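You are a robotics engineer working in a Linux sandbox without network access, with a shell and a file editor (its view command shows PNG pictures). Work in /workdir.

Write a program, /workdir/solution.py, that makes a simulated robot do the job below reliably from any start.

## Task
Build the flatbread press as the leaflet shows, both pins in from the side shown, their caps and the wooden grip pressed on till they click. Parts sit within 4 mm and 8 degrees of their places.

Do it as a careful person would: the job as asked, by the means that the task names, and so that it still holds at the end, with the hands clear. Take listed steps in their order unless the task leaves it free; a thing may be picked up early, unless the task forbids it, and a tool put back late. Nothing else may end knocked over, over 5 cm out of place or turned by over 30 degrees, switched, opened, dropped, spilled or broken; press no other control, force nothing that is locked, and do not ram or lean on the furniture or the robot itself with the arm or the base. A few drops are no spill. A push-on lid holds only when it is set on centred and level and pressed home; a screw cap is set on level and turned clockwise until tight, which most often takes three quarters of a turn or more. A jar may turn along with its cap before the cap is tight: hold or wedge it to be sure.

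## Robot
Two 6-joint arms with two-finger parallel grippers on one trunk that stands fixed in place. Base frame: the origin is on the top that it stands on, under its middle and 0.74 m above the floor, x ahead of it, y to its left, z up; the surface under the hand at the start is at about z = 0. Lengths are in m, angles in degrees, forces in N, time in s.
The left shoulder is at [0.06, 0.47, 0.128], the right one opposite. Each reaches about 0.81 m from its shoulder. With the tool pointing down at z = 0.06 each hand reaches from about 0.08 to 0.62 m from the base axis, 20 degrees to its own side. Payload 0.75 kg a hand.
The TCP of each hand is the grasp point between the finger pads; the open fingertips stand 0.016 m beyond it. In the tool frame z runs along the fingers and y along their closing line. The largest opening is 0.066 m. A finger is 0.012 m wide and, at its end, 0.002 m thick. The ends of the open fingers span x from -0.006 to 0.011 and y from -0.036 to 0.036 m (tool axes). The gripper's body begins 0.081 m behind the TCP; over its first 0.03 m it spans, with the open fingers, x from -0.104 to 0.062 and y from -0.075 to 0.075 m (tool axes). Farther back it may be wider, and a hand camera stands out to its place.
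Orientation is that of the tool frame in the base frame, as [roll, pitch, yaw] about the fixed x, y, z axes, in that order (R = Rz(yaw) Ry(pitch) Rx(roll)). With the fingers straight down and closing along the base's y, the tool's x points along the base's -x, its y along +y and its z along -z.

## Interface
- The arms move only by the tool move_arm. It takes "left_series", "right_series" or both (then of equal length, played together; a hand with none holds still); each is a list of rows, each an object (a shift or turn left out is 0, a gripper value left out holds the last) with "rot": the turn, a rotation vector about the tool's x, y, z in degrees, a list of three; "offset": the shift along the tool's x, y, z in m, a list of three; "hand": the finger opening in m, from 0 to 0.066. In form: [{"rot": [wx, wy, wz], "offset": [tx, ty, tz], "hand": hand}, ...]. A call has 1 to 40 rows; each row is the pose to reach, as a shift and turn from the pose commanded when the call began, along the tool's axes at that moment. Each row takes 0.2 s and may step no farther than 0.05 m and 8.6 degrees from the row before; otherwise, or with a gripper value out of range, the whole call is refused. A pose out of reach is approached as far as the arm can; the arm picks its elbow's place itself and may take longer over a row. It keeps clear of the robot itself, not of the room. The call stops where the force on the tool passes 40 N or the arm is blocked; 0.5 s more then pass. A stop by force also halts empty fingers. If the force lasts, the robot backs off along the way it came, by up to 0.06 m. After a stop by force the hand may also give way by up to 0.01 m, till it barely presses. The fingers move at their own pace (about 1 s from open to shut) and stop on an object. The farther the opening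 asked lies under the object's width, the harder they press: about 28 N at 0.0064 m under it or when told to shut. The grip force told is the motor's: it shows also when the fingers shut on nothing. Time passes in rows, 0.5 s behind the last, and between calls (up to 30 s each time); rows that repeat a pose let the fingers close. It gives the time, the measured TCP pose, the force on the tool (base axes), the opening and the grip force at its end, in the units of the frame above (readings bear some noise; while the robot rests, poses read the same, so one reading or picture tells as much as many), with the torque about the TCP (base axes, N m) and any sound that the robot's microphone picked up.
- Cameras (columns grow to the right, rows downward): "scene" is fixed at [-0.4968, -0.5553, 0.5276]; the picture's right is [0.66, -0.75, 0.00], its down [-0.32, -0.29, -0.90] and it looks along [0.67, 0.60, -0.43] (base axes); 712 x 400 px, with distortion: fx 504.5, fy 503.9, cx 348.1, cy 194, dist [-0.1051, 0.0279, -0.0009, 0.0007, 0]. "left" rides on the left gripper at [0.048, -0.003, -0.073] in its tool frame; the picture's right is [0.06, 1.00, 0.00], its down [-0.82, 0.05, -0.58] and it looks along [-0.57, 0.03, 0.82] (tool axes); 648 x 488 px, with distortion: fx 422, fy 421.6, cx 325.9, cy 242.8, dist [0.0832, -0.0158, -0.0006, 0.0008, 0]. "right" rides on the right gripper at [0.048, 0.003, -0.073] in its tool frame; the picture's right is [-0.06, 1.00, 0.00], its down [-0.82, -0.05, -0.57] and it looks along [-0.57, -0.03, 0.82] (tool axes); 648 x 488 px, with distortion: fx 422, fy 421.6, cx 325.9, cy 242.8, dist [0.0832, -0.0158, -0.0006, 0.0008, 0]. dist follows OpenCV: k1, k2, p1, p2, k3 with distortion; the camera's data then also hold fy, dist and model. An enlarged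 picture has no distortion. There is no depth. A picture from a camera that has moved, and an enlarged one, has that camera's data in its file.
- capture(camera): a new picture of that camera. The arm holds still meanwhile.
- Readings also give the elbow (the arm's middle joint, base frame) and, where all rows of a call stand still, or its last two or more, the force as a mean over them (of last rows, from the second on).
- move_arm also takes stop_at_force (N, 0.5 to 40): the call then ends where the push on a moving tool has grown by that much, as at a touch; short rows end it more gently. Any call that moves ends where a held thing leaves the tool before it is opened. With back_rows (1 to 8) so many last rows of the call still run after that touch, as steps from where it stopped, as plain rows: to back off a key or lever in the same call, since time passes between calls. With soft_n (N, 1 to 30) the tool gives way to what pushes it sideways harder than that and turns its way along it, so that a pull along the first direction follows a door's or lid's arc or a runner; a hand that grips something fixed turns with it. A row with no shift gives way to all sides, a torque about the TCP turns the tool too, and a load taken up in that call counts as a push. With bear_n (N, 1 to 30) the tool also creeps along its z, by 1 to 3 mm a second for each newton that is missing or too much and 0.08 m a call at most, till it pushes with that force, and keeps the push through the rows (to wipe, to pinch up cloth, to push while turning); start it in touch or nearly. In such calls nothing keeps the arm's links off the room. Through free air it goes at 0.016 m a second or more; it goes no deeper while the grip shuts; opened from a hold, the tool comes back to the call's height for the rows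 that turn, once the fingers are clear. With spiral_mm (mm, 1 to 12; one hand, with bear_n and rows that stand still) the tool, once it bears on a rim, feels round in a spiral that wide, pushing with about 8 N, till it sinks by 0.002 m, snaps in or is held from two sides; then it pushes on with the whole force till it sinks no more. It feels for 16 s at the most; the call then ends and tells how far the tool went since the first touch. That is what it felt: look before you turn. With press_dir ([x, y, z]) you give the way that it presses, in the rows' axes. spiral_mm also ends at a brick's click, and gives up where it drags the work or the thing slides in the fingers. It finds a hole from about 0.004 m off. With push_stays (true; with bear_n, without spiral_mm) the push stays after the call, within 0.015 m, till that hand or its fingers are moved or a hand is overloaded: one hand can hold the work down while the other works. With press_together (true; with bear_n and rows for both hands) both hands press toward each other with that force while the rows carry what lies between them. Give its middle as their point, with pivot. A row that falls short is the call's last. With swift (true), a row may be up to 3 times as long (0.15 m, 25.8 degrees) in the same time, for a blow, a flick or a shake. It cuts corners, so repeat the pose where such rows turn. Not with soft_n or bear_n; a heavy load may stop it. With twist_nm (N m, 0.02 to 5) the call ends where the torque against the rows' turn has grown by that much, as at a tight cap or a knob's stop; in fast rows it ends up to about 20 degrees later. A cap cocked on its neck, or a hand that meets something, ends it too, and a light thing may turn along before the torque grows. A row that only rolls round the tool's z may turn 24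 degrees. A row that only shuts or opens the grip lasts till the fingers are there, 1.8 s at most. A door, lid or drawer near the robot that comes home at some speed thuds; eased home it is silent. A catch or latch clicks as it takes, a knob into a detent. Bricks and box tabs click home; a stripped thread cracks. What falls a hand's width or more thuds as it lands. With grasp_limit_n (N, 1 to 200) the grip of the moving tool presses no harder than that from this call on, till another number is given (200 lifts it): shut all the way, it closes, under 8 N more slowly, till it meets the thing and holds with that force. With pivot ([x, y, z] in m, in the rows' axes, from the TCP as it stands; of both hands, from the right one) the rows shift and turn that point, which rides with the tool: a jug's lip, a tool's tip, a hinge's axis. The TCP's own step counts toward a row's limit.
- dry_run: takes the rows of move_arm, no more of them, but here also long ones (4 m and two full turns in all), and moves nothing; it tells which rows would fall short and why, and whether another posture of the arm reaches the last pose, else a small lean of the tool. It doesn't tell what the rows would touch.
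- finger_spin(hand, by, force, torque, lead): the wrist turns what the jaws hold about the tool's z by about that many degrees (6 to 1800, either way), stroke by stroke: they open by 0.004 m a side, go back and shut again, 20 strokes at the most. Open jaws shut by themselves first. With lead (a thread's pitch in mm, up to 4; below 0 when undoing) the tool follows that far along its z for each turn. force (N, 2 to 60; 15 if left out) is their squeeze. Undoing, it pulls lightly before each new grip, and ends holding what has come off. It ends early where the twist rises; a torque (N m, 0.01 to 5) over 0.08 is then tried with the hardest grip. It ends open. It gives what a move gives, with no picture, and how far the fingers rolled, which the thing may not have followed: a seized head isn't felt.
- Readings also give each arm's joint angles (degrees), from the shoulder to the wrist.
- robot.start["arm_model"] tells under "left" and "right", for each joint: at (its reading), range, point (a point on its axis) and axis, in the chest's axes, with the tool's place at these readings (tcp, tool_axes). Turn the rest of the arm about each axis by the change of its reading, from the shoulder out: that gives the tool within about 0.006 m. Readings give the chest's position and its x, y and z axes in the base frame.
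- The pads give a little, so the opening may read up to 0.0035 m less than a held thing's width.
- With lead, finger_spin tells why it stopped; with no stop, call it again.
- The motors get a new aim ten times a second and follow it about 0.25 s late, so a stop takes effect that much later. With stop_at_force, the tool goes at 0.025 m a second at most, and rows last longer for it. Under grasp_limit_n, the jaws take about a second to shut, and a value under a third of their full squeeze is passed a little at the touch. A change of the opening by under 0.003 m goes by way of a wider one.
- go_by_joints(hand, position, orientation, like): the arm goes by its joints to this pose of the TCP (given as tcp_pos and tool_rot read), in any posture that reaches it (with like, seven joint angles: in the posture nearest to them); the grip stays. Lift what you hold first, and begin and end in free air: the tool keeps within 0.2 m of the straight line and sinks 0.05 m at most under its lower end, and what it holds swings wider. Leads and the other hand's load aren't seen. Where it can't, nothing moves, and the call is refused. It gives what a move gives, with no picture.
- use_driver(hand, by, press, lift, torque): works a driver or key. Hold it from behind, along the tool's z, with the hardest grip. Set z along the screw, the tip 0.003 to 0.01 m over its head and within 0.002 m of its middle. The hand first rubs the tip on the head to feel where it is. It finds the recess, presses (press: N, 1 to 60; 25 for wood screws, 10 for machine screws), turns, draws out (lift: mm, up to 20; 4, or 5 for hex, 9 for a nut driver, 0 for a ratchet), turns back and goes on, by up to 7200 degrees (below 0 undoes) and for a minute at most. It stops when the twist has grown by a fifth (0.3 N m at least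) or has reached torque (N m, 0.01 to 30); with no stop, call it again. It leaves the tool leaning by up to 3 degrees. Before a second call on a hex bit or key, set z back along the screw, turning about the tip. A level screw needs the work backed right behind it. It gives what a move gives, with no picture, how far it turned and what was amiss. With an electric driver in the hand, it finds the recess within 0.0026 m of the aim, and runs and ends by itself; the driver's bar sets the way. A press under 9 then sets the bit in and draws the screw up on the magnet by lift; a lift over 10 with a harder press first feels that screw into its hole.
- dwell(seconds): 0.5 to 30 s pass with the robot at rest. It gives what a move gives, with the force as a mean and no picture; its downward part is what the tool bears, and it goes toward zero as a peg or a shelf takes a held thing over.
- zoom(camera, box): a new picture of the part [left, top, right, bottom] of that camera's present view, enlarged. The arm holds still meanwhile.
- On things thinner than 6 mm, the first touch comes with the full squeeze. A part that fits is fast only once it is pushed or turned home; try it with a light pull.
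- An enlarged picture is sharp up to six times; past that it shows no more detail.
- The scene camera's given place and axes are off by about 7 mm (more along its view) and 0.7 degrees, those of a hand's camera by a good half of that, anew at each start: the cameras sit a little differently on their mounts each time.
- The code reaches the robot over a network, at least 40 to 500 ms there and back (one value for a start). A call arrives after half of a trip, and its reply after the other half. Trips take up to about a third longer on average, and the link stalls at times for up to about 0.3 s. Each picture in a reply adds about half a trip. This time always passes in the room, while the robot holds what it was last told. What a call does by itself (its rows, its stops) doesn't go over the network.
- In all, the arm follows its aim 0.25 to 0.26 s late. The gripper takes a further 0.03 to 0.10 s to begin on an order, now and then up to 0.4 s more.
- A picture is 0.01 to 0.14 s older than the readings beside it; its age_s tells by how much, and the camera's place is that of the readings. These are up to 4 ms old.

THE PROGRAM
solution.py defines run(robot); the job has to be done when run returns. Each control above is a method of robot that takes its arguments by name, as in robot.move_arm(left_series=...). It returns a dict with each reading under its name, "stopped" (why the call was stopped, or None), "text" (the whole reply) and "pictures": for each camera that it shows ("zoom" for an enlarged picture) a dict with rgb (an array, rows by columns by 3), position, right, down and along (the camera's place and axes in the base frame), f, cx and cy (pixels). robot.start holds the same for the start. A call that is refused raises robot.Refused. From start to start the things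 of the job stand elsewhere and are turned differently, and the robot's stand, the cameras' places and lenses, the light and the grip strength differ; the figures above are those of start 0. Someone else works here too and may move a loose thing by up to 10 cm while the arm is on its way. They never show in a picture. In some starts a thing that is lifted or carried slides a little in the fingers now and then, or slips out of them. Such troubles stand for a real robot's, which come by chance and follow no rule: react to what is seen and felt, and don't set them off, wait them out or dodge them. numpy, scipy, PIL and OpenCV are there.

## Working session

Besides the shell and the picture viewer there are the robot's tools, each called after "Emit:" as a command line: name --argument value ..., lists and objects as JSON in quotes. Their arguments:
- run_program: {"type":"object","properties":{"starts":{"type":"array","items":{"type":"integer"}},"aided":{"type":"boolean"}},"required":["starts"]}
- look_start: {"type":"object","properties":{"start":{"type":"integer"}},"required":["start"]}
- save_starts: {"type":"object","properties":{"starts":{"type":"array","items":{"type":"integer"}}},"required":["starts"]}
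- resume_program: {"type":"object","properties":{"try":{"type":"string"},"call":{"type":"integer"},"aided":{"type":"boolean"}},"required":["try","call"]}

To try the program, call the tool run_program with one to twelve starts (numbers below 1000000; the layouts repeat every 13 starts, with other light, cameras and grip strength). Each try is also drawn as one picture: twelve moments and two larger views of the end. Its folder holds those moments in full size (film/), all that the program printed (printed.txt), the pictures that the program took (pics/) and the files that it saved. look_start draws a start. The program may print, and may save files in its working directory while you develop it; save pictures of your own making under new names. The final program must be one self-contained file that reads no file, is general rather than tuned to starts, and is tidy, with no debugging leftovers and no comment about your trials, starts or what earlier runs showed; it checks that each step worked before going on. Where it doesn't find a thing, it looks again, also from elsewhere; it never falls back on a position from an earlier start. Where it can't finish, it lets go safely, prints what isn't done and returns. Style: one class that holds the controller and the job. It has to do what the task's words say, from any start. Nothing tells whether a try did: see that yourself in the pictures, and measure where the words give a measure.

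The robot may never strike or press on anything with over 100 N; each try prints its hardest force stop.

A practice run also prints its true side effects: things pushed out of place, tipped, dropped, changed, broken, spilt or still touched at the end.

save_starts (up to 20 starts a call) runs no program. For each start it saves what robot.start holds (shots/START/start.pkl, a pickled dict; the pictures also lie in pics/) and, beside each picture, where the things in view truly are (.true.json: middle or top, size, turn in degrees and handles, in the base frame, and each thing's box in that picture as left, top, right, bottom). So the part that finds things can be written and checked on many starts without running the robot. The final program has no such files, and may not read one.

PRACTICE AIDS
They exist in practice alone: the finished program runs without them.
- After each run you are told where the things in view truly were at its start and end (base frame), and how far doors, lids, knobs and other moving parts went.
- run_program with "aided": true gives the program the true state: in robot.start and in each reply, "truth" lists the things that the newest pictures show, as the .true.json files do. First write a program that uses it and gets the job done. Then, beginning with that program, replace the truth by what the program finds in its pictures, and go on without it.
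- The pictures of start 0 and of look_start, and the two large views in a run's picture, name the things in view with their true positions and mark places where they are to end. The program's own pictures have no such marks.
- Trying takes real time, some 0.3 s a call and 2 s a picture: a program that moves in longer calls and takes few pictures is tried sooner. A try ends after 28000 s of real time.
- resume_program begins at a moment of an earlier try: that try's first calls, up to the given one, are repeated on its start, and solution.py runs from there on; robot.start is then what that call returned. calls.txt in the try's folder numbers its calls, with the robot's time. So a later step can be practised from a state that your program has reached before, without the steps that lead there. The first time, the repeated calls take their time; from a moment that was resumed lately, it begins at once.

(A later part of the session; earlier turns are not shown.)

```bash
cd /workdir; cat src/a_geom.py src/b_parts.py src/c_arm.py
```

```text
"""Builds the flatbread press with two arms, guided by shapes fitted to the camera pictures."""
import re
from functools import lru_cache
from heapq import heappop, heappush
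from itertools import accumulate, groupby, product, takewhile
from types import SimpleNamespace as Bag

import cv2
import numpy as np
from scipy.optimize import least_squares
from scipy.spatial import ConvexHull
from scipy.spatial.transform import Rotation

MM = 0.001
DEG = np.pi / 180
EYE = np.eye(4)
inv = np.linalg.inv
norm = np.linalg.norm


# ---------------------------------------------------------------- poses

def pose(position=(0, 0, 0), rotation=np.eye(3)):
    T = np.eye(4)
    T[:3, :3], T[:3, 3] = rotation, position
    return T


def shift(x=0.0, y=0.0, z=0.0):
    """A shift given in millimetres."""
    return pose((x * MM, y * MM, z * MM))


def turn(axis, degrees):
    return from_twist(np.eye(6)[3 + "xyz".index(axis)] * degrees * DEG)


def on_table(x, y, yaw, z=0.0):
    return pose((x, y, z)) @ turn("z", yaw)


def pointing(heading, tilt=0):
    """The tool with its camera facing the heading and its fingers down, leaning ahead by the tilt."""
    return turn("z", heading) @ turn("y", 180 - tilt)


def apply(T, points):
    return np.asarray(points, float) @ T[..., :3, :3].swapaxes(-1, -2) + (T[:3, 3] if T.ndim == 2 else T[:, None, :3, 3])


def from_twist(v):
    return pose(v[:3], cv2.Rodrigues(np.array(v[3:], float))[0])


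def to_twist(T):
    return np.concatenate([T[..., :3, 3], Rotation.from_matrix(T[..., :3, :3]).as_rotvec()], -1)


def apart(A, B):
    """Distance in millimetres and angle in degrees between two poses."""
    twist = to_twist(inv(A) @ B)
    return norm(twist[..., :3], axis=-1) / MM, norm(twist[..., 3:], axis=-1) / DEG


def adjoint(T):
    R = T[:3, :3]
    return np.block([[R, np.cross(T[:3, 3], R.T).T], [np.zeros((3, 3)), R]])


def yaw_of(T):
    return np.arctan2(T[1, 0], T[0, 0]) / DEG


def wrap(degrees):
    return (degrees + 180) % 360 - 180


def unit(v):
    return v / (norm(v, axis=-1, keepdims=True) + 1e-12)


def spread(mm, degrees):
    """Six standard deviations of a pose, from millimetres and degrees."""
    return np.r_[np.ones(3) * mm * MM, np.ones(3) * degrees * DEG]


# ---------------------------------------------------------------- shapes (given in mm)

def solid(points, rounding=0.0, trust=1.0):
    """A convex body: its planes, and its edges with the normals of the faces beside them."""
    points = np.asarray(points, float) * MM
    hull = ConvexHull(points)
    normals, edges = hull.equations[:, :3], {}
    for i, (corners, neighbours) in enumerate(zip(hull.simplices, hull.neighbors)):
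        for k, j in enumerate(neighbours):
            if i < j and normals[i] @ normals[j] < 0.99999:
                a, b = sorted(np.delete(corners, k))
                edges[a, b] = np.r_[points[a], points[b], normals[i], normals[j]]
    first = np.unique(hull.equations.round(5) + 0.0, axis=0, return_index=True)[1]
    return Bag(points=points, planes=hull.equations[first], rounding=rounding * MM, trust=trust,
               edges=np.array([edges[k] for k in sorted(edges)]))


def block(xs, ys, zs, rounding=0.5, trust=1.0):
    return solid(list(product(xs, ys, zs)), rounding, trust)


def lathe(profile, sides, axis="x", trust=1.0):
    """A round or polygonal body from (place along the axis, radius) pairs."""
    angles = (np.arange(sides) + 0.5) * 2 * np.pi / sides
    points = np.array([(h, r * np.cos(a), r * np.sin(a)) for h, r in profile for a in angles])
    return solid(points if axis == "x" else points[:, [1, 2, 0]], trust=trust)


def rod(a, b, radius):
    u, v = np.linalg.svd([np.subtract(b, a)])[2][1:]
    return solid([end + radius * (u * np.cos(t) + v * np.sin(t)) for end in (a, b) for t in np.arange(10) * np.pi / 5])


def line(points, normal, trust):
    """Edges that lie in a flat face."""
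    points = np.asarray(points, float) * MM
    return Bag(edges=np.c_[points[:-1], points[1:], np.tile(normal, (len(points) - 1, 2))], rounding=0.0, trust=trust, planes=None)


def rim(centre, normal, radius, sides=24):
    """The mouth of a level hole."""
    angles = (np.arange(sides + 1) + 0.5)[:, None] * 2 * np.pi / sides
    return line(centre + radius * (np.cos(angles) * np.cross(normal, (0, 0, 1)) + np.sin(angles) * (0, 0, 1)), normal, 0.6)


def shape(*pieces, spacing=0.97):
    """Joins solids and lines into one shape with points strewn along all its edges."""
    rows = []
    for k, piece in enumerate(pieces):
        for a, b, n1, n2 in piece.edges.reshape(-1, 4, 3):
            count = int(norm(b - a) / (spacing * MM)) + 1
            along = (np.arange(count)[:, None] + 0.5) / count
            rest = np.r_[unit(b - a), n1, n2, piece.rounding, piece.trust, k, piece.planes is None]
            rows.append(np.c_[a + along * (b - a), np.tile(rest, (count, 1))])
    rows = np.vstack(rows)
    n1, n2 = rows[:, 6:9], rows[:, 9:12]
    bend = (n1 * n2).sum(1)
    solids = [(k, piece) for k, piece in enumerate(pieces) if piece.planes is not None]
    skin = np.vstack([piece.points for _, piece in solids] + [rows[:, :3]])
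    return Bag(core=rows[:, :3] - rows[:, 12:13] * (n1 + n2) / (1 + bend[:, None]), tangent=rows[:, 3:6], n1=n1, n2=n2,
               rounding=rows[:, 12], trust=rows[:, 13], owner=rows[:, 14], sharp=(bend < 0.8) | (rows[:, 15] > 0),
               solids=solids, skin=skin[np.unique(np.floor(skin / (9 * MM)), axis=0, return_index=True)[1]])


def gap(form, placed, points, far=0.04):
    """How far each point lies outside the placed shape, up to a distance that counts as far."""
    local, result = apply(inv(placed), points), np.full(len(points), far)
    close = np.flatnonzero(((local > form.skin.min(0) - far) & (local < form.skin.max(0) + far)).all(1))
    for _, piece in form.solids:
        box = np.maximum(piece.points.min(0) - local[close], local[close] - piece.points.max(0)).max(1)
        near = close[box < far]
        result[near] = np.minimum(result[near], np.maximum(
            box[box < far], (local[near] @ piece.planes[:, :3].T + piece.planes[:, 3]).max(1)))
    return result


def hidden(form, eye, points, margin=0.0, owner=None):
    """Which of the points (in the shape's frame) lie behind one of its solids."""
    result = np.zeros(len(points), bool)
    for k, piece in form.solids:
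        start = piece.planes[:, :3] @ eye + piece.planes[:, 3] - margin
        slope = (points - eye) @ piece.planes[:, :3].T
        crossing = -start / np.where(np.abs(slope) < 1e-12, 1e-12, slope)
        enter = np.where(slope < 0, crossing, 0).max(1)
        leave = np.where(slope < 0, 1, crossing).min(1)
        result |= (enter < np.minimum(leave, 1)) & (True if owner is None else owner != k)
    return result


# ---------------------------------------------------------------- the parts and the robot (mm)
# Each part's x is its working direction: to the low fork, the lug, the peg, the tip or the bore's mouth.

OPEN, SPARE = 66, 13    # the fingers' widest opening, and how much wider than a part they come down on it
FORK, CHEEK = 96.8, 19.9
LOW_HOLE, HIGH_HOLE, LUG_HOLE = 34.7, 54.1, 14.7
PEG_ROOT, PEG_END, PIN_TIP = 209.4, 235.4, 62.0


def base_shape():
    pieces = [lathe([(8, 78), (10, 80), (18, 80), (20, 78)], 72, "z", trust=0.6)]
    for end, height in ((1, LOW_HOLE), (-1, HIGH_HOLE)):
        pieces.append(block((end * 70, end * 108), (-15.7, 15.7), (8.5, 18), trust=0.3))
        for side in (1, -1):
            pieces.append(block((end * 85, end * 108.6), (side * 9, side * CHEEK), (8, height + 11.8)))
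            pieces.append(rim((end * FORK, side * CHEEK, height), (0, side, 0), 4.5))
    return shape(*pieces)


def plate_shape():
    return shape(lathe([(0, 76), (4.9, 76)], 72, "z"), block((-50.3, 106.8), (-8, 8), (3, 26)),
                 *[rim((FORK, 8 * side, LUG_HOLE), (0, side, 0), 4.5) for side in (1, -1)])


def lever_shape():
    form = shape(block((-10.6, PEG_ROOT), (-8, 8), (-8, 8)),
                 lathe([(PEG_ROOT, 3.7), (PEG_ROOT + 1.4, 5.1), (PEG_END - 1.4, 5.1), (PEG_END, 3.7)], 32),
                 *[rim((0, 8 * side, 0), (0, side, 0), 4.6) for side in (1, -1)])
    form.trust *= np.where((np.abs(form.core[:, 0] - 100 * MM) < 90 * MM), 0.2, 1)    # only its ends tell where it lies lengthwise
    return form


def pin_shape():
    return shape(lathe([(-8, 8.6), (-6.6, 10), (6.6, 10), (8, 8.6)], 32),
                 lathe([(8, 2.8), (9, 3.8), (PIN_TIP - 1, 3.8), (PIN_TIP, 2.8)], 32))


def rest_shape():
    """The wooden block that holds the pins, and the strap that it is screwed down by; its origin lies between their heads."""
    return shape(block((8, 54), (-46, 46), (-16, 3)), block((-12, 74), (-11, 11), (-16, -13.5), trust=0.5))


def joined(*members):
    """One shape made of several, each given with its pose and with how much its edges count."""
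    return shape(*[solid(apply(T, piece.points) / MM, piece.rounding / MM, piece.trust * trust)
                   for form, T, trust in members for _, piece in form.solids], spacing=2)


def socket_shape(half, groove, radius, bore, chamfer):
    """An eight-sided cap or grip: a solid piece and a bored piece with a groove between them."""
    pieces = [lathe([(a, radius - c), (a + c, radius), (b - c, radius), (b, radius - c)], 8)
              for a, b, c in ((-half, groove, chamfer), (groove, half, 0.7))]
    return shape(*pieces, rim((half, 0, 0), (1, 0, 0), bore, 8))


def on_leaflet(across, up):
    """A point of the printed face, from its lower edge's middle; the leaflet's x points to its back."""
    return up * np.cos(60 * DEG), across, 3 + up * np.sin(60 * DEG)


def leaflet_shape():
    rules = [((-200, up), (200, up)) for up in (94, 181, 268)] + [((0, 8), (0, 94))]
    rules += [((across, 94), (across, 268)) for across in (-100, 0, 100)]
    rules += [((-210, 0), (210, 0), (210, 300), (-210, 300), (-210, 0))]
    stand = [(x, y, z) for y in (-210, 210) for x, z in ((2, 0), (152, 262), (193, 0))]
    normal = (-np.sin(60 * DEG), 0, np.cos(60 * DEG))
    return shape(solid(stand, trust=0.0), *[line([on_leaflet(*p) for p in rule], normal, 1.0) for rule in rules], spacing=9)


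def finger_pieces(side, opening):
    """One finger and its knuckle at an opening in millimetres, in the tool's frame."""
    tip = [(x, side * (opening / 2 + y), 16) for x in (-0.9, 9) for y in (-0.1, 1.8)]
    root = [(x, side * (opening / 2 + y), -45) for x in (-23.6, 21) for y in (6.3, 29)]
    knuckle = [(x, side * (opening / 2 + y), z) for y in (9, 45) for x, z in ((19, -33), (28, -45), (28, -70), (3, -70))]
    return solid(tip + root), solid(knuckle, trust=0.0)


@lru_cache(maxsize=None)
def finger_shape(opening):
    return shape(*finger_pieces(1, opening), *finger_pieces(-1, opening), spacing=8)


def fingertip_shape(opening):
    """The fingers with only the outline of their ends to be looked for in pictures."""
    form = shape(*finger_pieces(1, opening), *finger_pieces(-1, opening))
    form.trust, form.sharp = form.trust * (form.core[:, 2] > -30 * MM), np.zeros_like(form.sharp)
    return form


def stand_shape(chains):
    """The trunk with its mast, and the feet of the arms."""
    feet = [rod((x, y, 0), (x, y, top), radius) for x, y in (chain.points[0, :2] / MM for chain in chains)
            for top, radius in ((15, 122), (80, 74), (150, 56))]
    return shape(rod((0, 0, 0), (0, 0, 42), 52), rod((0, 0, 0), (0, 0, 110), 37), rod((0, 0, 100), (-135, 0, 600), 22),
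                 *feet, spacing=50)


GRIPPER = shape(block((-26, 26), (-75, 75), (-100, -70)), block((-104, -48), (-24, 24), (-140, -100)),
                block((38, 62), (-11, 11), (-92, -66)), block((-40, 22), (-24, 24), (-150, -100)),
                block((-22, 22), (-36, 36), (-225, -150)), spacing=14)

# rests: the ways in which the thing can come to lie, on the bare table first; middle: of its bulk; width: between the fingers;
# match: the least share of its outline to be seen; colour: bounds of its tones against the table's; area: of its patch, in mm².
GREY, WOOD = ((-42, -18, 8), (60, 6, 33)), ((-80, 13, -70), (20, 48, -10))
KINDS = {
    "base": Bag(form=base_shape(), rests=[EYE], middle=(0, 0, 20), size=220, match=0.6, width=39.8,
                colour=((-150, -150, 34), (20, -8, 300)), area=(7000, 45000)),
    "plate": Bag(form=plate_shape(), rests=[EYE, shift(z=20)], middle=(3, 0, 8), size=180, match=0.66, width=16,
                 colour=GREY, area=(8000, 28000)),
    "lever": Bag(form=lever_shape(), rests=[shift(z=8), shift(z=HIGH_HOLE)], middle=(110, 0, 0), size=246, match=0.6, width=16,
                 colour=GREY, area=(1500, 8000)),
    "pin": Bag(form=pin_shape(), middle=(0, 0, 0), size=70, match=0.62, width=20,
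               rests=[shift(z=z) @ turn("y", pitch) for z, pitch in ((10.7, 6.5), (16, 0), (11.5, -14), (23, 0), (29, 24))],
               colour=((-300, -18, 6), (-35, 10, 33)), area=(120, 900)),
    "cap": Bag(form=socket_shape(9, -2.2, 10.55, 4.45, 0.6), rests=[shift(z=9.75), shift(z=9) @ turn("y", -90)], middle=(0, 0, 0),
               size=25, match=0.7, width=19.5, colour=((-150, 52, -40), (20, 300, 40)), area=(150, 1400)),
    "grip": Bag(form=socket_shape(34, 6.6, 13, 5.75, 1.4), rests=[shift(z=12)], middle=(0, 0, 0), size=68, match=0.7, width=24,
                colour=WOOD, area=(900, 3600)),
    "rest": Bag(form=rest_shape(), rests=[shift(z=16)], middle=(31, 0, 3), size=92, match=0.6, colour=WOOD, area=(1000, 7000)),
    "leaflet": Bag(form=leaflet_shape()),
}
GROOVES = shift(y=32), shift(y=-32)
FULL_REST = joined((KINDS["rest"].form, EYE, 1), *[(KINDS["pin"].form, groove, 1) for groove in GROOVES])
PARTS = "base", "plate", "low pin", "low cap", "lever", "high pin", "high cap", "grip"


def kind(name):
    return KINDS[name.split()[-1]]


def lying(place):
    """How freely a part that rests like this may lie elsewhere on its support."""
    upright = np.arange(3) == np.abs(place[2, :3]).argmax()
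    return spread(np.where(upright, 0.3, 30), np.where(upright, 20, 0.3))


PAD = shift(3.5, 0, 10)    # the middle of the finger pads' ends
BACK = shift(z=-40)        # from a grasp to where the hand waits before it


def grasp(point, heading=0, tilt=0):
    """The tool's pose in a part's frame, with the pads round a point of it (mm)."""
    return shift(*point) @ pointing(heading, tilt) @ inv(PAD)


# Where each part belongs on its mate, and so in the base's frame.
MATES = {"plate": ("base", shift(z=20)), "lever": ("base", shift(-FORK, 0, HIGH_HOLE)),
         "grip": ("lever", shift(PEG_ROOT + 34) @ turn("z", 180))}
for hinge, hole in (("low", (FORK, 0, LOW_HOLE)), ("high", (-FORK, 0, HIGH_HOLE))):
    MATES[hinge + " pin"] = "base", shift(*hole) @ shift(y=-CHEEK - 8) @ turn("z", 90)
    MATES[hinge + " cap"] = hinge + " pin", shift(PIN_TIP - 0.5) @ turn("z", 180)
SEATS = {"base": EYE}
for part_name in PARTS[1:]:
    SEATS[part_name] = SEATS[MATES[part_name][0]] @ MATES[part_name][1]

# pads, heading, tilts: how the fingers take the part, the plainest first; spins, rolls: how the hand may be turned about
# the part's axis to take it, and to mount it; nose: the point that meets its mate first; tail: the point steered after that;
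# axis: the way it goes in; mouth, stop, enough: how far from its seat the two meet, the guiding ends, and it may stick;
# sight: how well it must be lined up; play: how it may lie once it is mounted.
ROLLS = 0, 15, -15, 30, -30
HANDLING = {
    "plate": Bag(pads=(9, 0, 19), heading=0, tilts=(0, -10, 10, 20, -20), spins=(0,), rolls=(0,),
                 nose=(FORK, 0, LUG_HOLE), tail=(FORK, 0, LUG_HOLE), axis=(0, 0, -1), mouth=23.5, stop=2.5, enough=3.5,
                 sight=(1.5, 0.5, 9), play=spread((2, 2, 0.2), (0.2, 0.2, 2))),
    "lever": Bag(pads=(104, 0, 2), heading=180, tilts=(0, -10, 10, 20, -20), spins=(0,), rolls=(0,),
                 nose=(0, 0, 0), tail=(0, 0, 0), axis=(0, 0, -1), mouth=20, stop=2.5, enough=3.5,
                 sight=(1.5, 0.5, 9), play=spread((2, 1, 0.3), (0.3, 0.2, 3))),
    "pin": Bag(pads=(-3, 0, -0.7), heading=0, tilts=(10, 5, 0), spins=(0, 14, -14, 24, -24), rolls=ROLLS,
               nose=(PIN_TIP, 0, 0), tail=(0, 0, 0), axis=(1, 0, 0), mouth=54, stop=2.5, enough=7,
               sight=(9, 0.7, 0.7), play=spread((5, 0.4, 0.5), (0.1, 0.5, 0.5))),
    "cap": Bag(pads=(-1, 0, 1), heading=0, tilts=(25, 20, 30, 35, 15, 40, 10), spins=(0, 45, -45, 90, -90, 135, -135, 180), rolls=ROLLS,
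               nose=(9, 0, 0), tail=(5, 0, 0), axis=(1, 0, 0), mouth=9.5, stop=6, enough=8.1,
               sight=(9, 0.6, 0.6), play=spread((3, 0.5, 0.5), (30, 1, 1))),
    "grip": Bag(pads=(-8, 0, 0), heading=0, tilts=(15, 0, -15, 30, -30), spins=(0,), rolls=(0,),
                nose=(34, 0, 0), tail=(0, 0, 0), axis=(1, 0, 0), mouth=26, stop=3.5, enough=7,
                sight=(9, 0.6, 0.6), play=spread((5, 0.5, 0.5), (20, 0.5, 0.5))),
}

# Poses of the nearly shut hand whose fingertips back a pin's head, in the pin's frame.
NARROW = 7
BRACES = [(tip, shift(-8) @ turn("x", roll) @ pointing(heading, tilt) @ pose(-tip))
          for tip, heading, tilts in ((np.array((-0.9, 0, 16)) * MM, 0, (40, 50)), (np.array((9, 0, 16)) * MM, 180, (-25, -35)))
          for roll in ROLLS + (45, -45) for tilt in tilts]


@lru_cache(maxsize=None)
def press_shape(mounted):
    """The base with the mounted parts in their seats."""
    return joined((kind("base").form, EYE, 1), *[(kind(name).form, SEATS[name], 0.2) for name in mounted])


def handling(name):
    return HANDLING[name.split()[-1]]


def grasps_of(name):
    how = handling(name)
    return np.array([grasp(how.pads, how.heading, tilt) for tilt in how.tilts])


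def short_of(name, distance):
    """The shift that leaves a part so many mm short of its seat."""
    return shift(*np.multiply(handling(name).axis, -distance))


def stroke(end, turned, driven):
    """How the base moves when it is dragged by one fork (end 1: the low one): like a cart with its axle beyond the middle."""
    return shift(-end * 55) @ turn("z", turned) @ shift(end * 55 + driven)


# ---------------------------------------------------------------- arm kinematics

PLAY = np.array([0.3, 0.65, 0.46, 0.18, 0.15, 0.25]) * DEG    # how far friction lets each joint trail its aim
CREEP = np.array([0.035, 0.03, 0.08, 0.2, 0.15, 0.01])        # share of that lag that it makes up in a second
STIFFNESS = np.array([1.0, 2.5, 2.6, 1.6, 0.5, 0.5]) / DEG    # of the joints, in N m for each radian


def read_pose(reply, hand):
    return pose(reply[hand + "_tcp_pos"], Rotation.from_euler("xyz", reply[hand + "_tool_rot"], degrees=True).as_matrix())


def make_chain(start, hand):
    """The arm's six working joints as lines in the base frame, at the start's readings."""
    model = start["arm_model"][hand]
    chest = pose(start["chest position"], np.array(start["chest axes"]).T)
    used = [k for k, (low, high) in enumerate(model["range"]) if high > low]
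    points = apply(chest, np.array(model["point"])[used])
    axes = unit(np.array(model["axis"])[used] @ chest[:3, :3].T)
    twists = np.zeros((6, 4, 4))
    twists[:, :3, :3], twists[:, :3, 3] = np.cross(np.eye(3), axes[:, None]), np.cross(points, axes)
    shoulder, elbow, wrist = points[[1, 2, 4]] / MM
    bones = [(k, shape(rod(a, b, 38), spacing=25)) for k, a, b in ((1, (shoulder + elbow) / 2, elbow), (2, elbow, wrist))]
    return Bag(used=used, at=np.array(model["at"])[used] * DEG, limits=np.array(model["range"])[used].T * DEG,
               points=points, axes=axes, twists=twists, bones=bones, tool=read_pose(start, hand))


def forward(chain, joints):
    """The tool's pose and the motion of each link, for one set of joint angles or many."""
    angle = (joints - chain.at)[..., None, None]
    steps = EYE + np.sin(angle) * chain.twists + (1 - np.cos(angle)) * (chain.twists @ chain.twists)
    links = np.array(list(accumulate(np.moveaxis(steps, -3, 0), np.matmul)))
    return links[5] @ chain.tool, links


def jacobian(chain, joints):
    """The tool's twist, in its own axes, for a turn of each joint."""
    tool, links = forward(chain, joints)
    local = np.moveaxis(inv(tool) @ links, 0, -3)
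    axes, points = ((local[..., :3, :3] @ v[..., None])[..., 0] for v in (chain.axes, chain.points))
    return np.concatenate([np.cross(points + local[..., :3, 3], axes), axes], -1).swapaxes(-1, -2)


def solve_joints(chain, goals, joints):
    """Joint angles near the given ones that put the tool at each goal, and whether they do."""
    joints = joints + np.zeros(goals.shape[:-2] + (6,))
    for _ in range(16):
        error = to_twist(inv(forward(chain, joints)[0]) @ goals)
        found = np.abs(error).max(-1) < 2e-5
        if found.all():
            break
        J = jacobian(chain, joints)
        step = np.linalg.solve(J.swapaxes(-1, -2) @ J + 1e-6 * np.eye(6), J.swapaxes(-1, -2) @ error[..., None])[..., 0]
        joints = joints + step / np.maximum(1, np.abs(step).max(-1, keepdims=True) / 0.3)
    return joints, found


def first_guess(chain, goals):
    """An elbow-up posture turned toward each goal."""
    joints = np.array([0, 0, 80, 0, 100, 0]) * DEG + np.zeros(goals.shape[:-2] + (6,))
    wrist = (goals @ inv(chain.tool) @ np.r_[chain.points[4], 1])[..., :3] - chain.points[0]
    joints[..., 0] = np.arctan2(wrist[..., 1], wrist[..., 0]) * chain.axes[0, 2]
    rest = inv(forward(chain, joints)[0]) @ goals
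    roll = np.arctan2(rest[..., 1, 0] - rest[..., 0, 1], rest[..., 0, 0] + rest[..., 1, 1])
    joints[..., 5] = roll * (chain.axes[5] @ chain.tool[:3, 2])
    return joints


def freedom(chain, joints):
    """Degrees left to the nearest joint limit, or to a stretched wrist or elbow; the elbow's last degrees give little reach."""
    low, high = chain.limits + np.array([[0, 0, 0, 75, 0, 0], [0, 0, 0, -75, 0, 0]]) * DEG
    low[[2, 4]] = 14 * DEG, 12 * DEG
    return np.minimum((joints - low) * (1, 1, 0.3, 1, 1, 1), high - joints).min(-1) / DEG


def between(corners, step=1.5):
    """Joint angles along straight stretches between the corners, a few degrees apart."""
    return np.vstack([corners[:1]] + [np.linspace(a, b, int(np.abs(b - a).max() / (step * DEG)) + 2)[1:]
                                      for a, b in zip(corners, corners[1:])])


def rows_for(arm, path):
    """The rows of a move that take an arm's aim through a row of postures."""
    twists = to_twist(inv(forward(arm.chain, arm.aim)[0]) @ forward(arm.chain, path)[0])
    for before, twist in zip(twists, twists[1:]):
        if norm(twist[3:] - before[3:]) > np.pi:    # past half a turn, keep turning the same way round
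            twist[3:] *= 1 - 2 * np.pi / norm(twist[3:])
    return {arm.hand + "_series": [{"offset": v[:3].tolist(), "rot": (v[3:] / DEG).tolist(), "hand": float(arm.opening * MM)}
                                   for v in twists]}


def yielded(lead, play, seconds):
    """How far joints turn whose aims lead them by so much."""
    return lead - np.clip(lead, -play, play) * (1 - CREEP) ** seconds
```

```bash
cd /workdir; cat src/d_vision.py
```

```text
# ---------------------------------------------------------------- pictures

TABLE_GRID = np.mgrid[-40:70, -50:50, 0:1].reshape(3, 110, 100).transpose(1, 2, 0) * 0.01


def camera_pose(picture):
    u, _, vt = np.linalg.svd(np.c_[picture["right"], picture["down"], picture["along"]])
    return pose(picture["position"], u @ vt)


def make_view(picture, rig, mount, **more):
    """A picture with its lens, and its camera's place on the rig (a hand or the room) that carries it."""
    image = cv2.GaussianBlur(picture["rgb"].astype(np.float32), (0, 0), 0.8)
    return Bag(rig=rig, mount=mount, image=image, size=image.shape[1::-1],
               focal=np.array([picture["f"], picture.get("fy", picture["f"])]),
               centre=np.array([picture["cx"], picture["cy"]]), dist=np.array(picture.get("dist", np.zeros(5)), float), **more)


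def tones(rgb):
    """Lightness, redness and blueness on a scale on which shadows count for little."""
    return np.log(rgb + 20) @ np.array([[25, 130, 0], [25, -130, -130], [25, 0, 130]], np.float32)


def project(view, points):
    """Pixels of points given in the camera's frame."""
    flat = np.clip(points[..., :2] / np.maximum(points[..., 2:], 1e-3), -1.3, 1.3)
    x, y = flat[..., 0], flat[..., 1]
    k1, k2, p1, p2, k3 = view.dist
    r2 = x * x + y * y
    gain = 1 + r2 * (k1 + r2 * (k2 + r2 * k3))
    bent = np.stack([x * gain + 2 * p1 * x * y + p2 * (r2 + 2 * x * x),
                     y * gain + 2 * p2 * x * y + p1 * (r2 + 2 * y * y)], -1)
    return bent * view.focal + view.centre


def onto_level(view, camera, pixels, height):
    """Where the rays through the pixels meet a level plane, and how far that is from the camera."""
    flat = cv2.undistortPoints(((np.reshape(pixels, (-1, 2)) - view.centre) / view.focal)[:, None], np.eye(3), view.dist)[:, 0]
    rays = np.c_[flat, np.ones(len(flat))] @ camera[:3, :3].T
    depth = (camera[2, 3] - height) / np.maximum(-rays[:, 2], 0.05)
    return camera[:3, 3] + rays * depth[:, None], depth


def inside(view, pixels, margin=3):
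    return ((pixels > margin) & (pixels < np.array(view.size) - 1 - margin)).all(-1)


def sample(image, pixels):
    pixels = np.asarray(pixels, np.float32)
    return cv2.remap(image, pixels[..., 0], pixels[..., 1], cv2.INTER_LINEAR, borderMode=cv2.BORDER_REPLICATE)


def outline(form, view, placed, others=(), most=260):
    """The shape's edge points that the camera sees; poses are in the camera's frame."""
    eye = inv(placed)[:3, 3]
    ray = unit(eye - form.core)
    face1, face2 = (form.n1 * ray).sum(1), (form.n2 * ray).sum(1)
    border = face1 * face2 <= 0
    index = np.flatnonzero((border | (form.sharp & (np.minimum(face1, face2) > 0.12))) & (form.trust > 0))
    shown = inside(view, project(view, apply(placed, form.core[index])))
    share = form.trust[index] @ shown / max(form.trust[index].sum(), 1)
    index = index[shown]
    index = index[(np.arange(len(index)) * 0.618034) % 1 < 1.5 * most / max(len(index), 1)]
    middle = unit(form.n1[index] + form.n2[index])
    side = unit(np.cross(form.tangent[index], ray[index]))
    side *= np.where((side * middle).sum(1) < 0, -1, 1)[:, None]
    points = form.core[index] + form.rounding[index, None] * np.where(border[index, None], side, middle)
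    seen = ~hidden(form, eye, points + 0.2 * MM * middle, 0.1 * MM, form.owner[index])
    facing = form.trust[index] @ seen
    for other, where, margin in others:
        seen &= ~hidden(other, inv(where)[:3, 3], apply(inv(where) @ placed, points), margin)
    index, points, side = index[seen], points[seen], side[seen]
    pixels = project(view, apply(placed, points))
    normal = unit(project(view, apply(placed, points + 1e-4 * form.tangent[index])) - pixels)[:, ::-1] * (1, -1)
    return Bag(points=points, pixels=pixels, normal=normal, trust=form.trust[index] * np.where(border[index], 1.0, 0.4),
               share=share * form.trust[index].sum() / max(facing, 1))


def outlines(view, poses):
    """The name, outline and pixels per mm of each body in a view; a body with a margin only hides others."""
    camera = inv(poses[view.rig] @ view.mount)
    for body in view.bodies:
        name, form, margin = body
        if margin is None:
            others = [(b[1], camera @ poses[b[0]], b[2] or 0.3 * MM) for b in view.bodies if b is not body]
            edge = outline(form, view, camera @ poses[name], others)
            if len(edge.points) > 5:
                yield name, edge, view.focal[0] * MM / np.median(apply(camera @ poses[name], edge.points)[:, 2])


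def find_edges(view, edge, reach):
    """The three best steps of colour across each edge point: their offsets in pixels and their strengths."""
    offsets = np.arange(-reach - 3, reach + 4)
    along = edge.normal[:, ::-1] * (1, -1)
    across = edge.pixels[:, None] + offsets[:, None] * edge.normal[:, None]
    profile = sum(sample(view.image, across + k * along[:, None]) for k in (-3, -1.5, 0, 1.5, 3)) / 5
    shade = tones(profile)
    step = norm(shade[:, 2:] - shade[:, :-2], axis=2) * inside(view, across[:, 1:-1], 0)
    here = step[:, 2:-2]
    strength = np.where((here >= step[:, 1:-3]) & (here > step[:, 3:-1]), here, 0)
    best = np.argsort(-strength, axis=1)[:, :3]
    strength = np.take_along_axis(strength, best, 1)
    worth = np.clip((strength - 2.5) / 9, 0, 1) * (strength / np.maximum(strength[:, :1], 1e-6)) ** 0.75
    window = best[..., None] + np.arange(5)
    rise = ((profile[:, 2:] - profile[:, :-2]) ** 2).sum(2)[np.arange(len(across))[:, None, None], window] ** 1.5 + 1e-6
    return (rise * offsets[1 + window]).sum(2) / rise.sum(2), worth


def fit_poses(poses, views, ties, reaches):
    """Moves the named poses till the edges of each view's bodies lie on those in its picture.

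    A view's bodies are (pose name, shape, margin).
    ties: (name, parent name or None, expected pose in the parent, spread).
    reaches: how far to look for an edge in each round, in mm.
    Gives the poses, and for each rig and body its counts of matched and of all edge points.
    """
    poses, column = dict(poses), {name: 6 * k for k, name in enumerate(poses)}
    for reach_mm in reaches:
        groups = []
        for view in views:
            for name, edge, scale in outlines(view, poses):
                reach = int(np.clip(reach_mm * scale, 3, 70))
                groups.append((view, name, edge, scale, reach, *find_edges(view, edge, reach)))
        for narrow in (0.6, 0.4, 0.25, 0.17):
            H, g = np.zeros((6 * len(poses),) * 2), np.zeros(6 * len(poses))
            counts = {pair: np.zeros(2) for pair in product(poses, poses)}
            for view, name, edge, scale, reach, offsets, worth in groups:
                placed = inv(poses[view.rig] @ view.mount) @ poses[name]
                points = apply(placed, edge.points)
                miss = offsets - ((project(view, points) - edge.pixels) * edge.normal).sum(1)[:, None]
                noise = np.hypot(0.4, 0.12 * scale)
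                weight = worth / (1 + (miss / max(narrow * reach, 1.5 * noise)) ** 2) ** 2
                pick = np.arange(len(miss)), weight.argmax(1)
                counts[view.rig, name] += edge.trust @ ((worth[pick] > 0.15) & (np.abs(miss[pick]) < 3 * noise)), edge.trust.sum()
                weight = weight[pick] * edge.trust * min(1, 60 / len(miss)) / noise ** 2
                pull = np.c_[edge.normal, -(edge.normal * points[:, :2]).sum(1) / points[:, 2]] * view.focal[0] / points[:, 2:]
                J = np.zeros((len(miss), len(g)))
                for key, frame, sign in ((name, placed, 1), (view.rig, inv(view.mount), -1)):
                    local = pull @ frame[:3, :3]
                    J[:, column[key]:column[key] + 6] += sign * np.c_[local, np.cross(apply(inv(frame), points), local)]
                H += J.T @ (J * weight[:, None])
                g += J.T @ (weight * miss[pick])
            for name, parent, expected, sigma in ties:
                relative = inv(poses[parent]) @ poses[name] if parent else poses[name]
                J = np.zeros((6, len(g)))
                J[:, column[name]:column[name] + 6] = np.eye(6)
                if parent:
                    J[:, column[parent]:column[parent] + 6] = -adjoint(inv(relative))
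                error = inv(expected) @ relative
                J[:3] = error[:3, :3] @ J[:3]
                H += J.T @ (J / sigma[:, None] ** 2)
                g -= J.T @ (to_twist(error) / sigma ** 2)
            step = np.linalg.solve(H, g)
            poses = {name: T @ from_twist(step[column[name]:column[name] + 6]) for name, T in poses.items()}
    return Bag(poses=poses, counts=counts)


def match(fit, view, *names):
    """The share of the bodies' edge points that lie on edges of a view's picture."""
    hits, total = sum(fit.counts[view.rig, name] for name in names)
    return hits / max(total, 8)


def edge_maps(view, shrink):
    """For eight directions, how clearly an edge runs near each pixel of the shrunk picture."""
    small = tones(cv2.resize(view.image, None, fx=1 / shrink, fy=1 / shrink, interpolation=cv2.INTER_AREA))
    gx, gy = (cv2.Sobel(small, cv2.CV_32F, *order, scale=0.25) for order in ((1, 0), (0, 1)))
    maps = []
    for angle in np.arange(8) * np.pi / 8:
        across = norm(gx * np.cos(angle) + gy * np.sin(angle), axis=2)
        along = norm(gy * np.cos(angle) - gx * np.sin(angle), axis=2)
        clear = np.sqrt(np.clip((across - 1.5 * along - 3) / 50, 0, 1)).astype(np.float32)
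        maps.append(cv2.GaussianBlur(cv2.dilate(clear, np.ones((3, 3))), (0, 0), 1.0))
    return np.array(maps)


def direction_bins(normal):
    return np.round(np.arctan2(normal[..., 1], normal[..., 0]) * 8 / np.pi).astype(int) % 8


def best_slide(maps, shrink, edges, radius):
    """The shift in pixels, up to the radius, that lays outlines best on the picture's edges, and its score."""
    r = int(radius / shrink) + 1
    padded = np.pad(maps, ((0, 0), (r, r + 1), (r, r + 1)))
    total = np.zeros((2 * r + 1, 2 * r + 1), np.float32)
    for edge in edges:
        for k, (u, v), trust in zip(direction_bins(edge.normal), (edge.pixels / shrink).astype(int), edge.trust):
            total += trust * padded[k, v:v + 2 * r + 1, u:u + 2 * r + 1]
    v, u = np.unravel_index(total.argmax(), total.shape)
    return np.array([u - r, v - r]) * shrink, total.max() / max(sum(edge.trust.sum() for edge in edges), 8)


def best_shift(view, poses, names, radius):
    """The shift across the line of sight, up to a radius in mm, that lays some bodies best on a picture's edges."""
    seen = [(edge, scale) for name, edge, scale in outlines(view, poses) if name in names]
    if not seen:
        return np.zeros(3)
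    scale = max(seen, key=lambda entry: entry[0].trust.sum())[1]
    shrink = max(1, 0.6 * scale)
    slide = best_slide(edge_maps(view, shrink), shrink, [edge for edge, _ in seen], radius * scale)[0]
    return (poses[view.rig] @ view.mount)[:3, :2] @ slide / scale * MM


def free_pixels(view):
    """The picture's pixels that the hand's own fingers leave free."""
    rows, columns = np.mgrid[2:view.size[1]:4, 2:view.size[0]:4]
    rays = np.c_[(np.c_[columns.ravel(), rows.ravel()] - view.centre) / view.focal, np.ones(rows.size)]
    covered = hidden(finger_shape(round(view.width)), view.mount[:3, 3], apply(view.mount, rays), 2 * MM)
    return cv2.resize(covered.reshape(rows.shape).astype(np.uint8), view.size) == 0


def against_table(view):
    """The picture's tones less those of the table, which is the yellowest wide surface in it."""
    shade = tones(view.image)
    free = shade[free_pixels(view)][::7]
    return shade - np.median(free[np.abs(free[:, 2] - np.percentile(free[:, 2], 25)) < 3], 0)


def patches(view, camera, part):
    """Where on the table the patches lie that have a part's colour and about its size, largest first."""
    shade = against_table(view)
    mask = ((shade > part.colour[0]) & (shade < part.colour[1])).all(2) & free_pixels(view)
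    _, _, stats, centres = cv2.connectedComponentsWithStats(cv2.morphologyEx(mask.astype(np.uint8), cv2.MORPH_OPEN, np.ones((4, 4))))
    if len(stats) == 1:
        return []
    spots, depth = onto_level(view, camera, centres[1:], part.rests[0][2, 3] + part.middle[2] * MM)
    area = stats[1:, cv2.CC_STAT_AREA] * (depth / view.focal[0] / MM) ** 2
    return [spots[k] for k in np.argsort(-area) if part.area[0] < area[k] < part.area[1] and depth[k] < 0.55][:5]


def shows_bore(view, seen, half):
    """Whether the end of a cap or grip that faces the camera has a dark hole; None if no end faces it well."""
    eye = (inv(seen) @ view.mount)[:3, 3]
    if abs(eye[0]) - half * MM < 0.25 * norm(eye):
        return None
    angles = np.arange(16) * np.pi / 8
    rings = [[(np.sign(eye[0]) * half, r * np.cos(a), r * np.sin(a)) for a in angles] for r in (2, 7.5)]
    inner, outer = np.median(tones(sample(view.image, project(view, apply(inv(view.mount) @ seen, np.array(rings) * MM))))[..., 0], 1)
    return outer - inner


def leaflet_place(bare):
    """The leaflet's pose: where its footprint best fills a bay in the map of bare table."""
    cells, best = np.mgrid[-25:26, -25:26, 0:1].reshape(3, 51, 51).transpose(1, 2, 0) * 10, (-np.inf, None)
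    for yaw in range(0, 360, 2):
        back, aside, _ = apply(turn("z", -yaw), cells).transpose(2, 0, 1)
        outside = np.maximum(np.abs(back - 70) - 70, np.abs(aside) - 210)
        border = (outside > 3) & (outside < 25) & (back < 120)
        kernel = np.where(outside < -3, -4, border * np.where(np.abs(aside) > 210, 2, 1))
        score = cv2.filter2D(bare, -1, kernel.astype(np.float32), borderType=cv2.BORDER_CONSTANT)
        if score.max() > best[0]:
            best = score.max(), on_table(*TABLE_GRID.reshape(-1, 3)[score.argmax(), :2], yaw)
    return best[1]


def bare_table(view, camera):
    """Which cells of the table's grid a view shows to be bare."""
    shade = against_table(view)
    plain = (np.abs(shade[..., 1:]) < (12, 7)).all(2) & (shade[..., 0] > -45) & free_pixels(view)
    points = apply(inv(camera), TABLE_GRID)
    pixels = project(view, points)
    shown = inside(view, pixels) & (points[..., 2] > 0.05) & (norm(points, axis=2) < 0.6)
    return sample(cv2.erode(plain.astype(np.float32), np.ones((5, 5))), pixels) * shown
```

```bash
cd /workdir; cat src/e_move.py
```

```text
class PressBuilder:
    """Moves the two arms, keeps track of the parts, and takes the leaflet's steps in their order."""

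    def __init__(self, robot):
        self.robot, self.random = robot, np.random.default_rng(0)
        self.arms = []
        for hand in ("left", "right"):
            chain = make_chain(robot.start, hand)
            mount = inv(chain.tool) @ camera_pose(robot.start["pictures"][hand])
            self.arms.append(Bag(hand=hand, chain=chain, joints=chain.at, aim=chain.at, offsets=np.zeros(6), fix=EYE,
                                 mount=mount, opening=OPEN, load=None, hold=None, bias=EYE, drag=None))
        self.stand = stand_shape([arm.chain for arm in self.arms])
        self.places = {"leaflet": shift(310)}    # till it is seen, the far side of the table is left to the leaflet
        self.floor = 0.07                        # and till the parts are seen, the hands stay over all of them
        self.views, self.table, self.mounted, self.mishaps = [], None, [], 0
        self.homes, self.strayed = {}, {}        # where parts were picked up, and where those that left their places were last
        self.snapped = self.askew = False        # whether the part in hand has clicked on, and whether the last one must be laid anew
        self.read(robot.start)

    # ------------------------------------------------------------ the arms

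    def read(self, reply):
        for arm in self.arms:
            rough = np.array(reply[arm.hand + "_joint angles"])[arm.chain.used] * DEG
            weights = 1 / spread(1, 1)
            J = weights[:, None] * jacobian(arm.chain, rough)
            miss = weights * to_twist(inv(forward(arm.chain, rough)[0]) @ read_pose(reply, arm.hand))
            arm.joints = rough + np.linalg.solve(J.T @ J + np.eye(6) / DEG ** 2, J.T @ miss)
            arm.width, arm.force = reply[arm.hand + "_grip_width"] / MM, np.array(reply[arm.hand + "_contact_force"])
        for sound in re.findall("snap|click|pop", "".join(re.findall("^heard.*", reply["text"], re.M))):
            self.snapped = sound != "pop"
        return reply

    def other(self, arm):
        return self.arms[arm is self.arms[0]]

    def tool(self, arm, joints=None):
        """Where the hand truly is at these joint readings."""
        return forward(arm.chain, (arm.joints if joints is None else joints) + arm.offsets)[0] @ arm.fix

    def solve(self, arm, goals, near=None):
        """Joint readings for true poses of the hand, and the degrees of freedom left there (below 0: out of reach)."""
        goals = np.asarray(goals) @ inv(arm.fix)
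        joints, found = solve_joints(arm.chain, goals, first_guess(arm.chain, goals) if near is None else near + arm.offsets)
        return joints - arm.offsets, np.where(found, freedom(arm.chain, joints - arm.offsets), -99)

    def limbs(self, arm, joints, opening):
        """The shapes of an arm with their poses; the fingers and their load come first."""
        tool, links = forward(arm.chain, joints + arm.offsets)
        tool = tool @ arm.fix
        load = [(kind(arm.load).form, tool @ arm.hold)] if arm.load else []
        return [(finger_shape(round(opening)), tool)] + load + [(GRIPPER, tool)] + [(bone, links[k]) for k, bone in arm.chain.bones]

    def clearance(self, arm, joints, opening=None, slack=0, skip=(), partner=None):
        """Free millimetres round the arm in each posture; with slack, fingers and load may come nearer, most of all to what parts lie on."""
        limbs = self.limbs(arm, np.atleast_2d(joints), arm.width if opening is None else opening)
        points = np.concatenate([apply(T, form.skin) for form, T in limbs], 1)
        tips = np.arange(points.shape[1]) < sum(len(form.skin) for form, _ in limbs[:2 if arm.load else 1])
        if partner is None:
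            partner = self.limbs(self.other(arm), self.other(arm).joints, self.other(arm).width)
        things = [("robot", *limb) for limb in [(self.stand, EYE)] + partner]
        things += [(name, kind(name).form, T) for name, T in self.places.items() if name not in (arm.load, *skip)]
        flat, rooms = points.reshape(-1, 3), []
        for name, free in [("table", flat[:, 2] - self.floor)] + [(name, gap(form, T, flat)) for name, form, T in things]:
            free = free.reshape(points.shape[:2]) / MM
            rooms.append(np.where(tips, 8 * free + 12 if slack and name in ("table", "rest") else free + slack, free).min(1))
        return np.min(rooms, 0)

    def allowed(self, arm, corners):
        """Whether the robot will take the arm along a way; it is asked only where the arm folds up close to its own foot."""
        path = between(np.array([arm.aim, *corners]))
        if path[:, 2].max() < 130 * DEG:
            return True
        path = path[np.unique(np.linspace(1, len(path) - 1, 40).astype(int))]
        return "fall short" not in self.robot.dry_run(**rows_for(arm, path))["text"]

    def send(self, aims, pace=30, rest=0):
        """Leads the motors' aims along paths of joint angles, given as (arm, path); pace is in mm for each row."""
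        tracks = []
        for arm, path in aims:
            path = np.vstack([arm.aim, path])
            poses = forward(arm.chain, path)[0]
            distance, angle = apart(poses[:-1], poses[1:])
            tracks.append((arm, path, np.r_[0, np.cumsum(np.maximum(distance / pace, angle / min(7, pace)) + 1e-9)]))
        count = int(max(marks[-1] for _, _, marks in tracks)) + 1
        shares = np.minimum(np.arange(1, count + rest + 1) / count, 1)
        for chunk in np.array_split(shares, len(shares) // 25 + 1):
            series = {}
            for arm, path, marks in tracks:
                steps = np.array([np.interp(chunk * marks[-1], marks, column) for column in path.T]).T
                series.update(rows_for(arm, steps))
                arm.aim = steps[-1]
            reply = self.read(self.robot.move_arm(**series))
            if reply["stopped"] or "out of reach" in reply["text"]:
                for arm, _ in aims:
                    arm.aim, arm.drag = arm.joints, None
                return False
        return True

    def follow(self, arm, path, pace=30, rest=0):
        """Takes the joints along a path, with the aim led ahead by the joints' play."""
        lead, aims = arm.aim - arm.joints, []
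        for before, joints in zip(np.vstack([arm.joints, path]), path):
            lead = np.clip(lead + (joints - before) * PLAY / (0.08 * DEG), -PLAY, PLAY)
            aims.append(joints + lead)
        done, arm.drag = self.send([(arm, np.array(aims))], pace, rest), None
        arm.aim = arm.joints + np.clip(arm.aim - arm.joints, -PLAY, PLAY)
        return done

    def trace(self, arm, poses):
        """The joint path through a row of poses, as far as they are in reach."""
        path = [arm.joints]
        for T in poses:
            joints, free = self.solve(arm, T, path[-1])
            if free < -6:
                break
            path.append(joints)
        return np.array(path[1:])

    def glide(self, arm, goal, pace=15, rest=0):
        """Moves the hand straight toward a pose; tells whether it went all the way."""
        start = self.tool(arm)
        twist = to_twist(inv(start) @ goal)
        count = int(max(apart(start, goal)) / 8) + 1
        path = self.trace(arm, [start @ from_twist(twist * k / count) for k in range(1, count + 1)])
        return len(path) > 0 and self.follow(arm, path, pace, rest) and len(path) == count

    def inch(self, arm, point, goal):
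        """One fine step that brings a point of the hand toward a place.

        Each joint's lead and play are kept as a cloud of guesses, which every step's outcome narrows.
        """
        if arm.drag is None:
            play = PLAY * np.exp(self.random.normal(0.12, 0.25, (500, 6)))
            lead = play * np.clip((arm.aim - arm.joints) / PLAY + self.random.normal(0, 0.4, play.shape), -1, 1)
            arm.drag = Bag(play=play, offset=lead - arm.aim + arm.joints)
        drag, aimed = arm.drag, forward(arm.chain, arm.aim)[0]
        lead, here = drag.offset + arm.aim - arm.joints, apply(self.tool(arm), point)
        per_shift = inv(jacobian(arm.chain, arm.aim))[:, :3] @ aimed[:3, :3].T * MM
        per_turn = (apply(self.tool(arm, arm.joints + 1e-4 * np.eye(6)), [point])[:, 0] - here) / 1e-4 / MM
        step = (goal - here) / MM
        for scatter in (6, 2.5, 1, 0.4):
            steps = step + np.vstack([np.zeros(3), self.random.normal(0, scatter, (300, 3))])
            turns = yielded(lead[:60] + (steps @ per_shift.T)[:, None], drag.play[:60], 1.6)
            misses = turns.mean(1) @ per_turn - (goal - here) / MM
            step = steps[np.argmin((misses ** 2).sum(1) + 0.4 * turns.var(1) @ (per_turn ** 2).sum(1) + 3e-4 * (steps ** 2).sum(1))]
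        before, aim = arm.joints, solve_joints(arm.chain, shift(*step) @ aimed, arm.aim)[0]
        done = self.send([(arm, aim[None])], rest=2)
        surprise = (arm.joints - before - yielded(drag.offset + aim - before, drag.play, 1.6)) / (np.array([3, 3, 7, 5, 7, 5]) * 0.01 * DEG)
        for j, weights in enumerate((1 + surprise.T ** 2 / 6) ** -3.5):
            kept = self.random.choice(len(weights), len(weights), p=weights / weights.sum())
            drag.offset[:, j], drag.play[:, j] = drag.offset[kept, j], drag.play[kept, j]
        drag.offset += self.random.normal(0, 0.025 * DEG, lead.shape)
        drag.play *= np.exp(self.random.normal(0, 0.03, lead.shape))
        return done

    def settle(self, arm, goal, within=1.0, point=np.zeros(3), tries=10):
        """Moves straight to a pose, and corrects till a point of the hand is within so many mm of its place."""
        for attempt in range(tries):
            distance, angle = apart(self.tool(arm) @ pose(point), goal @ pose(point))
            if attempt < 2 and (distance > 6 or angle > 1.0):
                done = self.glide(arm, goal, rest=2)
            elif distance > within:
                done = self.inch(arm, point, apply(goal, point))
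            else:
                return True
            if not done:
                break
        return False

    def rise(self, arm, height, pace=20):
        return self.glide(arm, shift(z=height) @ self.tool(arm), pace)

    def set_fingers(self, arm, opening, rest=0):
        arm.opening = min(opening, OPEN)
        self.send([(arm, arm.aim[None])], rest=rest)

    def routes(self, arm, goal):
        """Ways to a posture as rows of corners, from the plainest to ever wider detours."""
        def raised(joints, height):
            lifted, free = self.solve(arm, shift(z=height) @ self.tool(arm, joints), joints)
            return lifted if free > 0 else joints
        yield [goal]
        for first, last in ((50, 0), (0, 50), (50, 50), (110, 50), (50, 110), (120, 120)):
            yield [raised(arm.joints, first), raised(goal, last), goal]
        for width in np.linspace(5, 35, 60):
            first, last = raised(arm.joints, self.random.uniform(0, 120)), raised(goal, self.random.uniform(0, 120))
            middle = (first + last) / 2 + (self.random.normal(size=6) * (1, 0.6, 0.6, 0.3, 0.5, 2) - (0, 0.5, 0, 0, 0, 0)) * width * DEG
            if freedom(arm.chain, middle) > 0:
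                yield [first, middle, last, goal]

    def travel(self, arm, goal, opening=None):
        """Takes the arm to a posture by a way that keeps clear of all that is known."""
        if opening is not None and opening < arm.opening:
            self.set_fingers(arm, opening)
        for _ in range(3):
            need = min(22, self.clearance(arm, [arm.joints, goal]).min()) - 3
            best, room = None, min(need, 6)
            for corners in self.routes(arm, goal):
                free = self.clearance(arm, between(np.array([arm.joints, *corners]), 2.5)).min()
                if free >= room and self.allowed(arm, corners):
                    best, room = corners, free
                    if free >= need:
                        break
            if best is None:
                break
            corners = [b for a, b in zip([arm.joints] + best, best) if np.abs(b - a).max() > 1e-4]
            if all(self.follow(arm, between(np.array([arm.joints, corner]))[1:], 22 if arm.load else 35, rest=2) for corner in corners):
                if opening is not None and opening > arm.opening:
                    self.set_fingers(arm, opening)
                return
            self.check_load(arm)
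            self.rise(arm, 20)
        raise RuntimeError(f"the {arm.hand} arm finds no clear way")

    def reach(self, arm, goal, opening=None):
        joints, free = self.solve(arm, goal)
        if free < 0:
            raise RuntimeError(f"the {arm.hand} hand can't reach where it has to go")
        self.travel(arm, joints, opening)

    def check_load(self, arm):
        if arm.load and arm.width < kind(arm.load).width - 7:
            name, arm.load = arm.load, None
            self.strayed[name] = apply(self.tool(arm) @ arm.hold, np.array(kind(name).middle) * MM) * (1, 1, 0)
            raise RuntimeError(f"the {name} slipped out of the fingers")

    def choose(self, arm, goals, costs, need=20, test=None, **how):
        """Of many poses of the hand, the posture for a cheap one that is in reach and clear; or None."""
        joints, free = self.solve(arm, goals)
        costs = costs + np.maximum(0, 20 - free) / 10 + np.abs(joints - arm.joints).max(1) / (400 * DEG)
        order = [k for k in np.argsort(costs) if free[k] > 4]
        for first in range(0, len(order), 12):
            batch = order[first:first + 12]
            for k, free_mm in zip(batch, self.clearance(arm, joints[batch], **how)):
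                if free_mm >= need and (test is None or test(joints[k])) and self.allowed(arm, [joints[k]]):
                    return joints[k]
        return None

    def park(self, arm):
        """Raises the hand and takes it to its own side."""
        x, y, _ = arm.chain.points[0]
        spots = list(product((0.22, 0.16), (0.1, 0, -0.1), (0.2, 0.26)))
        goals = [pose((x + ahead, y - np.sign(y) * inward, z)) @ pointing(-60 * np.sign(y)) for ahead, inward, z in spots]
        posture = self.choose(arm, goals, np.arange(len(goals)) * 0.3, need=30)
        if posture is not None:
            self.travel(arm, posture)

    # ------------------------------------------------------------ looking

    def shoot(self, arm, target=None, span=None):
        """A view from the hand's camera; with a target, enlarged to a span in mm around it."""
        picture = None
        if target is not None:
            lens = make_view(self.robot.start["pictures"][arm.hand], arm.hand, arm.mount)
            point = apply(inv(self.tool(arm) @ arm.mount), target)
            size = np.array(lens.size)
            half = size / size[1] * max(lens.focal[0] * span * MM / 2 / max(point[2], 0.03), size[1] / 8)
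            if half[1] < 0.42 * size[1]:
                centre = np.clip(project(lens, point), half, size - half)
                box = np.r_[centre - half, centre + half].round().astype(int).tolist()
                picture = self.robot.zoom(camera=arm.hand, box=box)["pictures"]["zoom"]
        if picture is None:
            picture = self.robot.capture(camera=arm.hand)["pictures"][arm.hand]
        return make_view(picture, arm.hand, arm.mount, arm=arm, joints=arm.joints, width=arm.width)

    def face(self, arm, target, distance, wish, test=None):
        """Brings the hand's camera to look at a point, from about a wished (heading or headings, tilt)."""
        stances = np.array(list(product(range(-180, 180, 15), (-25, -10, 5, 20, 35), (1, 1.25))))
        ray = apply(arm.mount, [(0, -0.18 * far * distance, far * distance) for far in stances[:, 2]])
        goals = np.array([pose(target) @ pointing(heading, tilt) @ pose(-point) for (heading, tilt, _), point in zip(stances, ray)])
        costs = np.abs(wrap(stances[:, :1] - wish[0])).min(1) / 30 + np.abs(stances[:, 1] - wish[1]) / 20 + 4 * stances[:, 2]
        posture = self.choose(arm, goals, costs, need=25, test=test, opening=OPEN)
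        if posture is not None:
            self.travel(arm, posture, OPEN)
        return posture is not None
```

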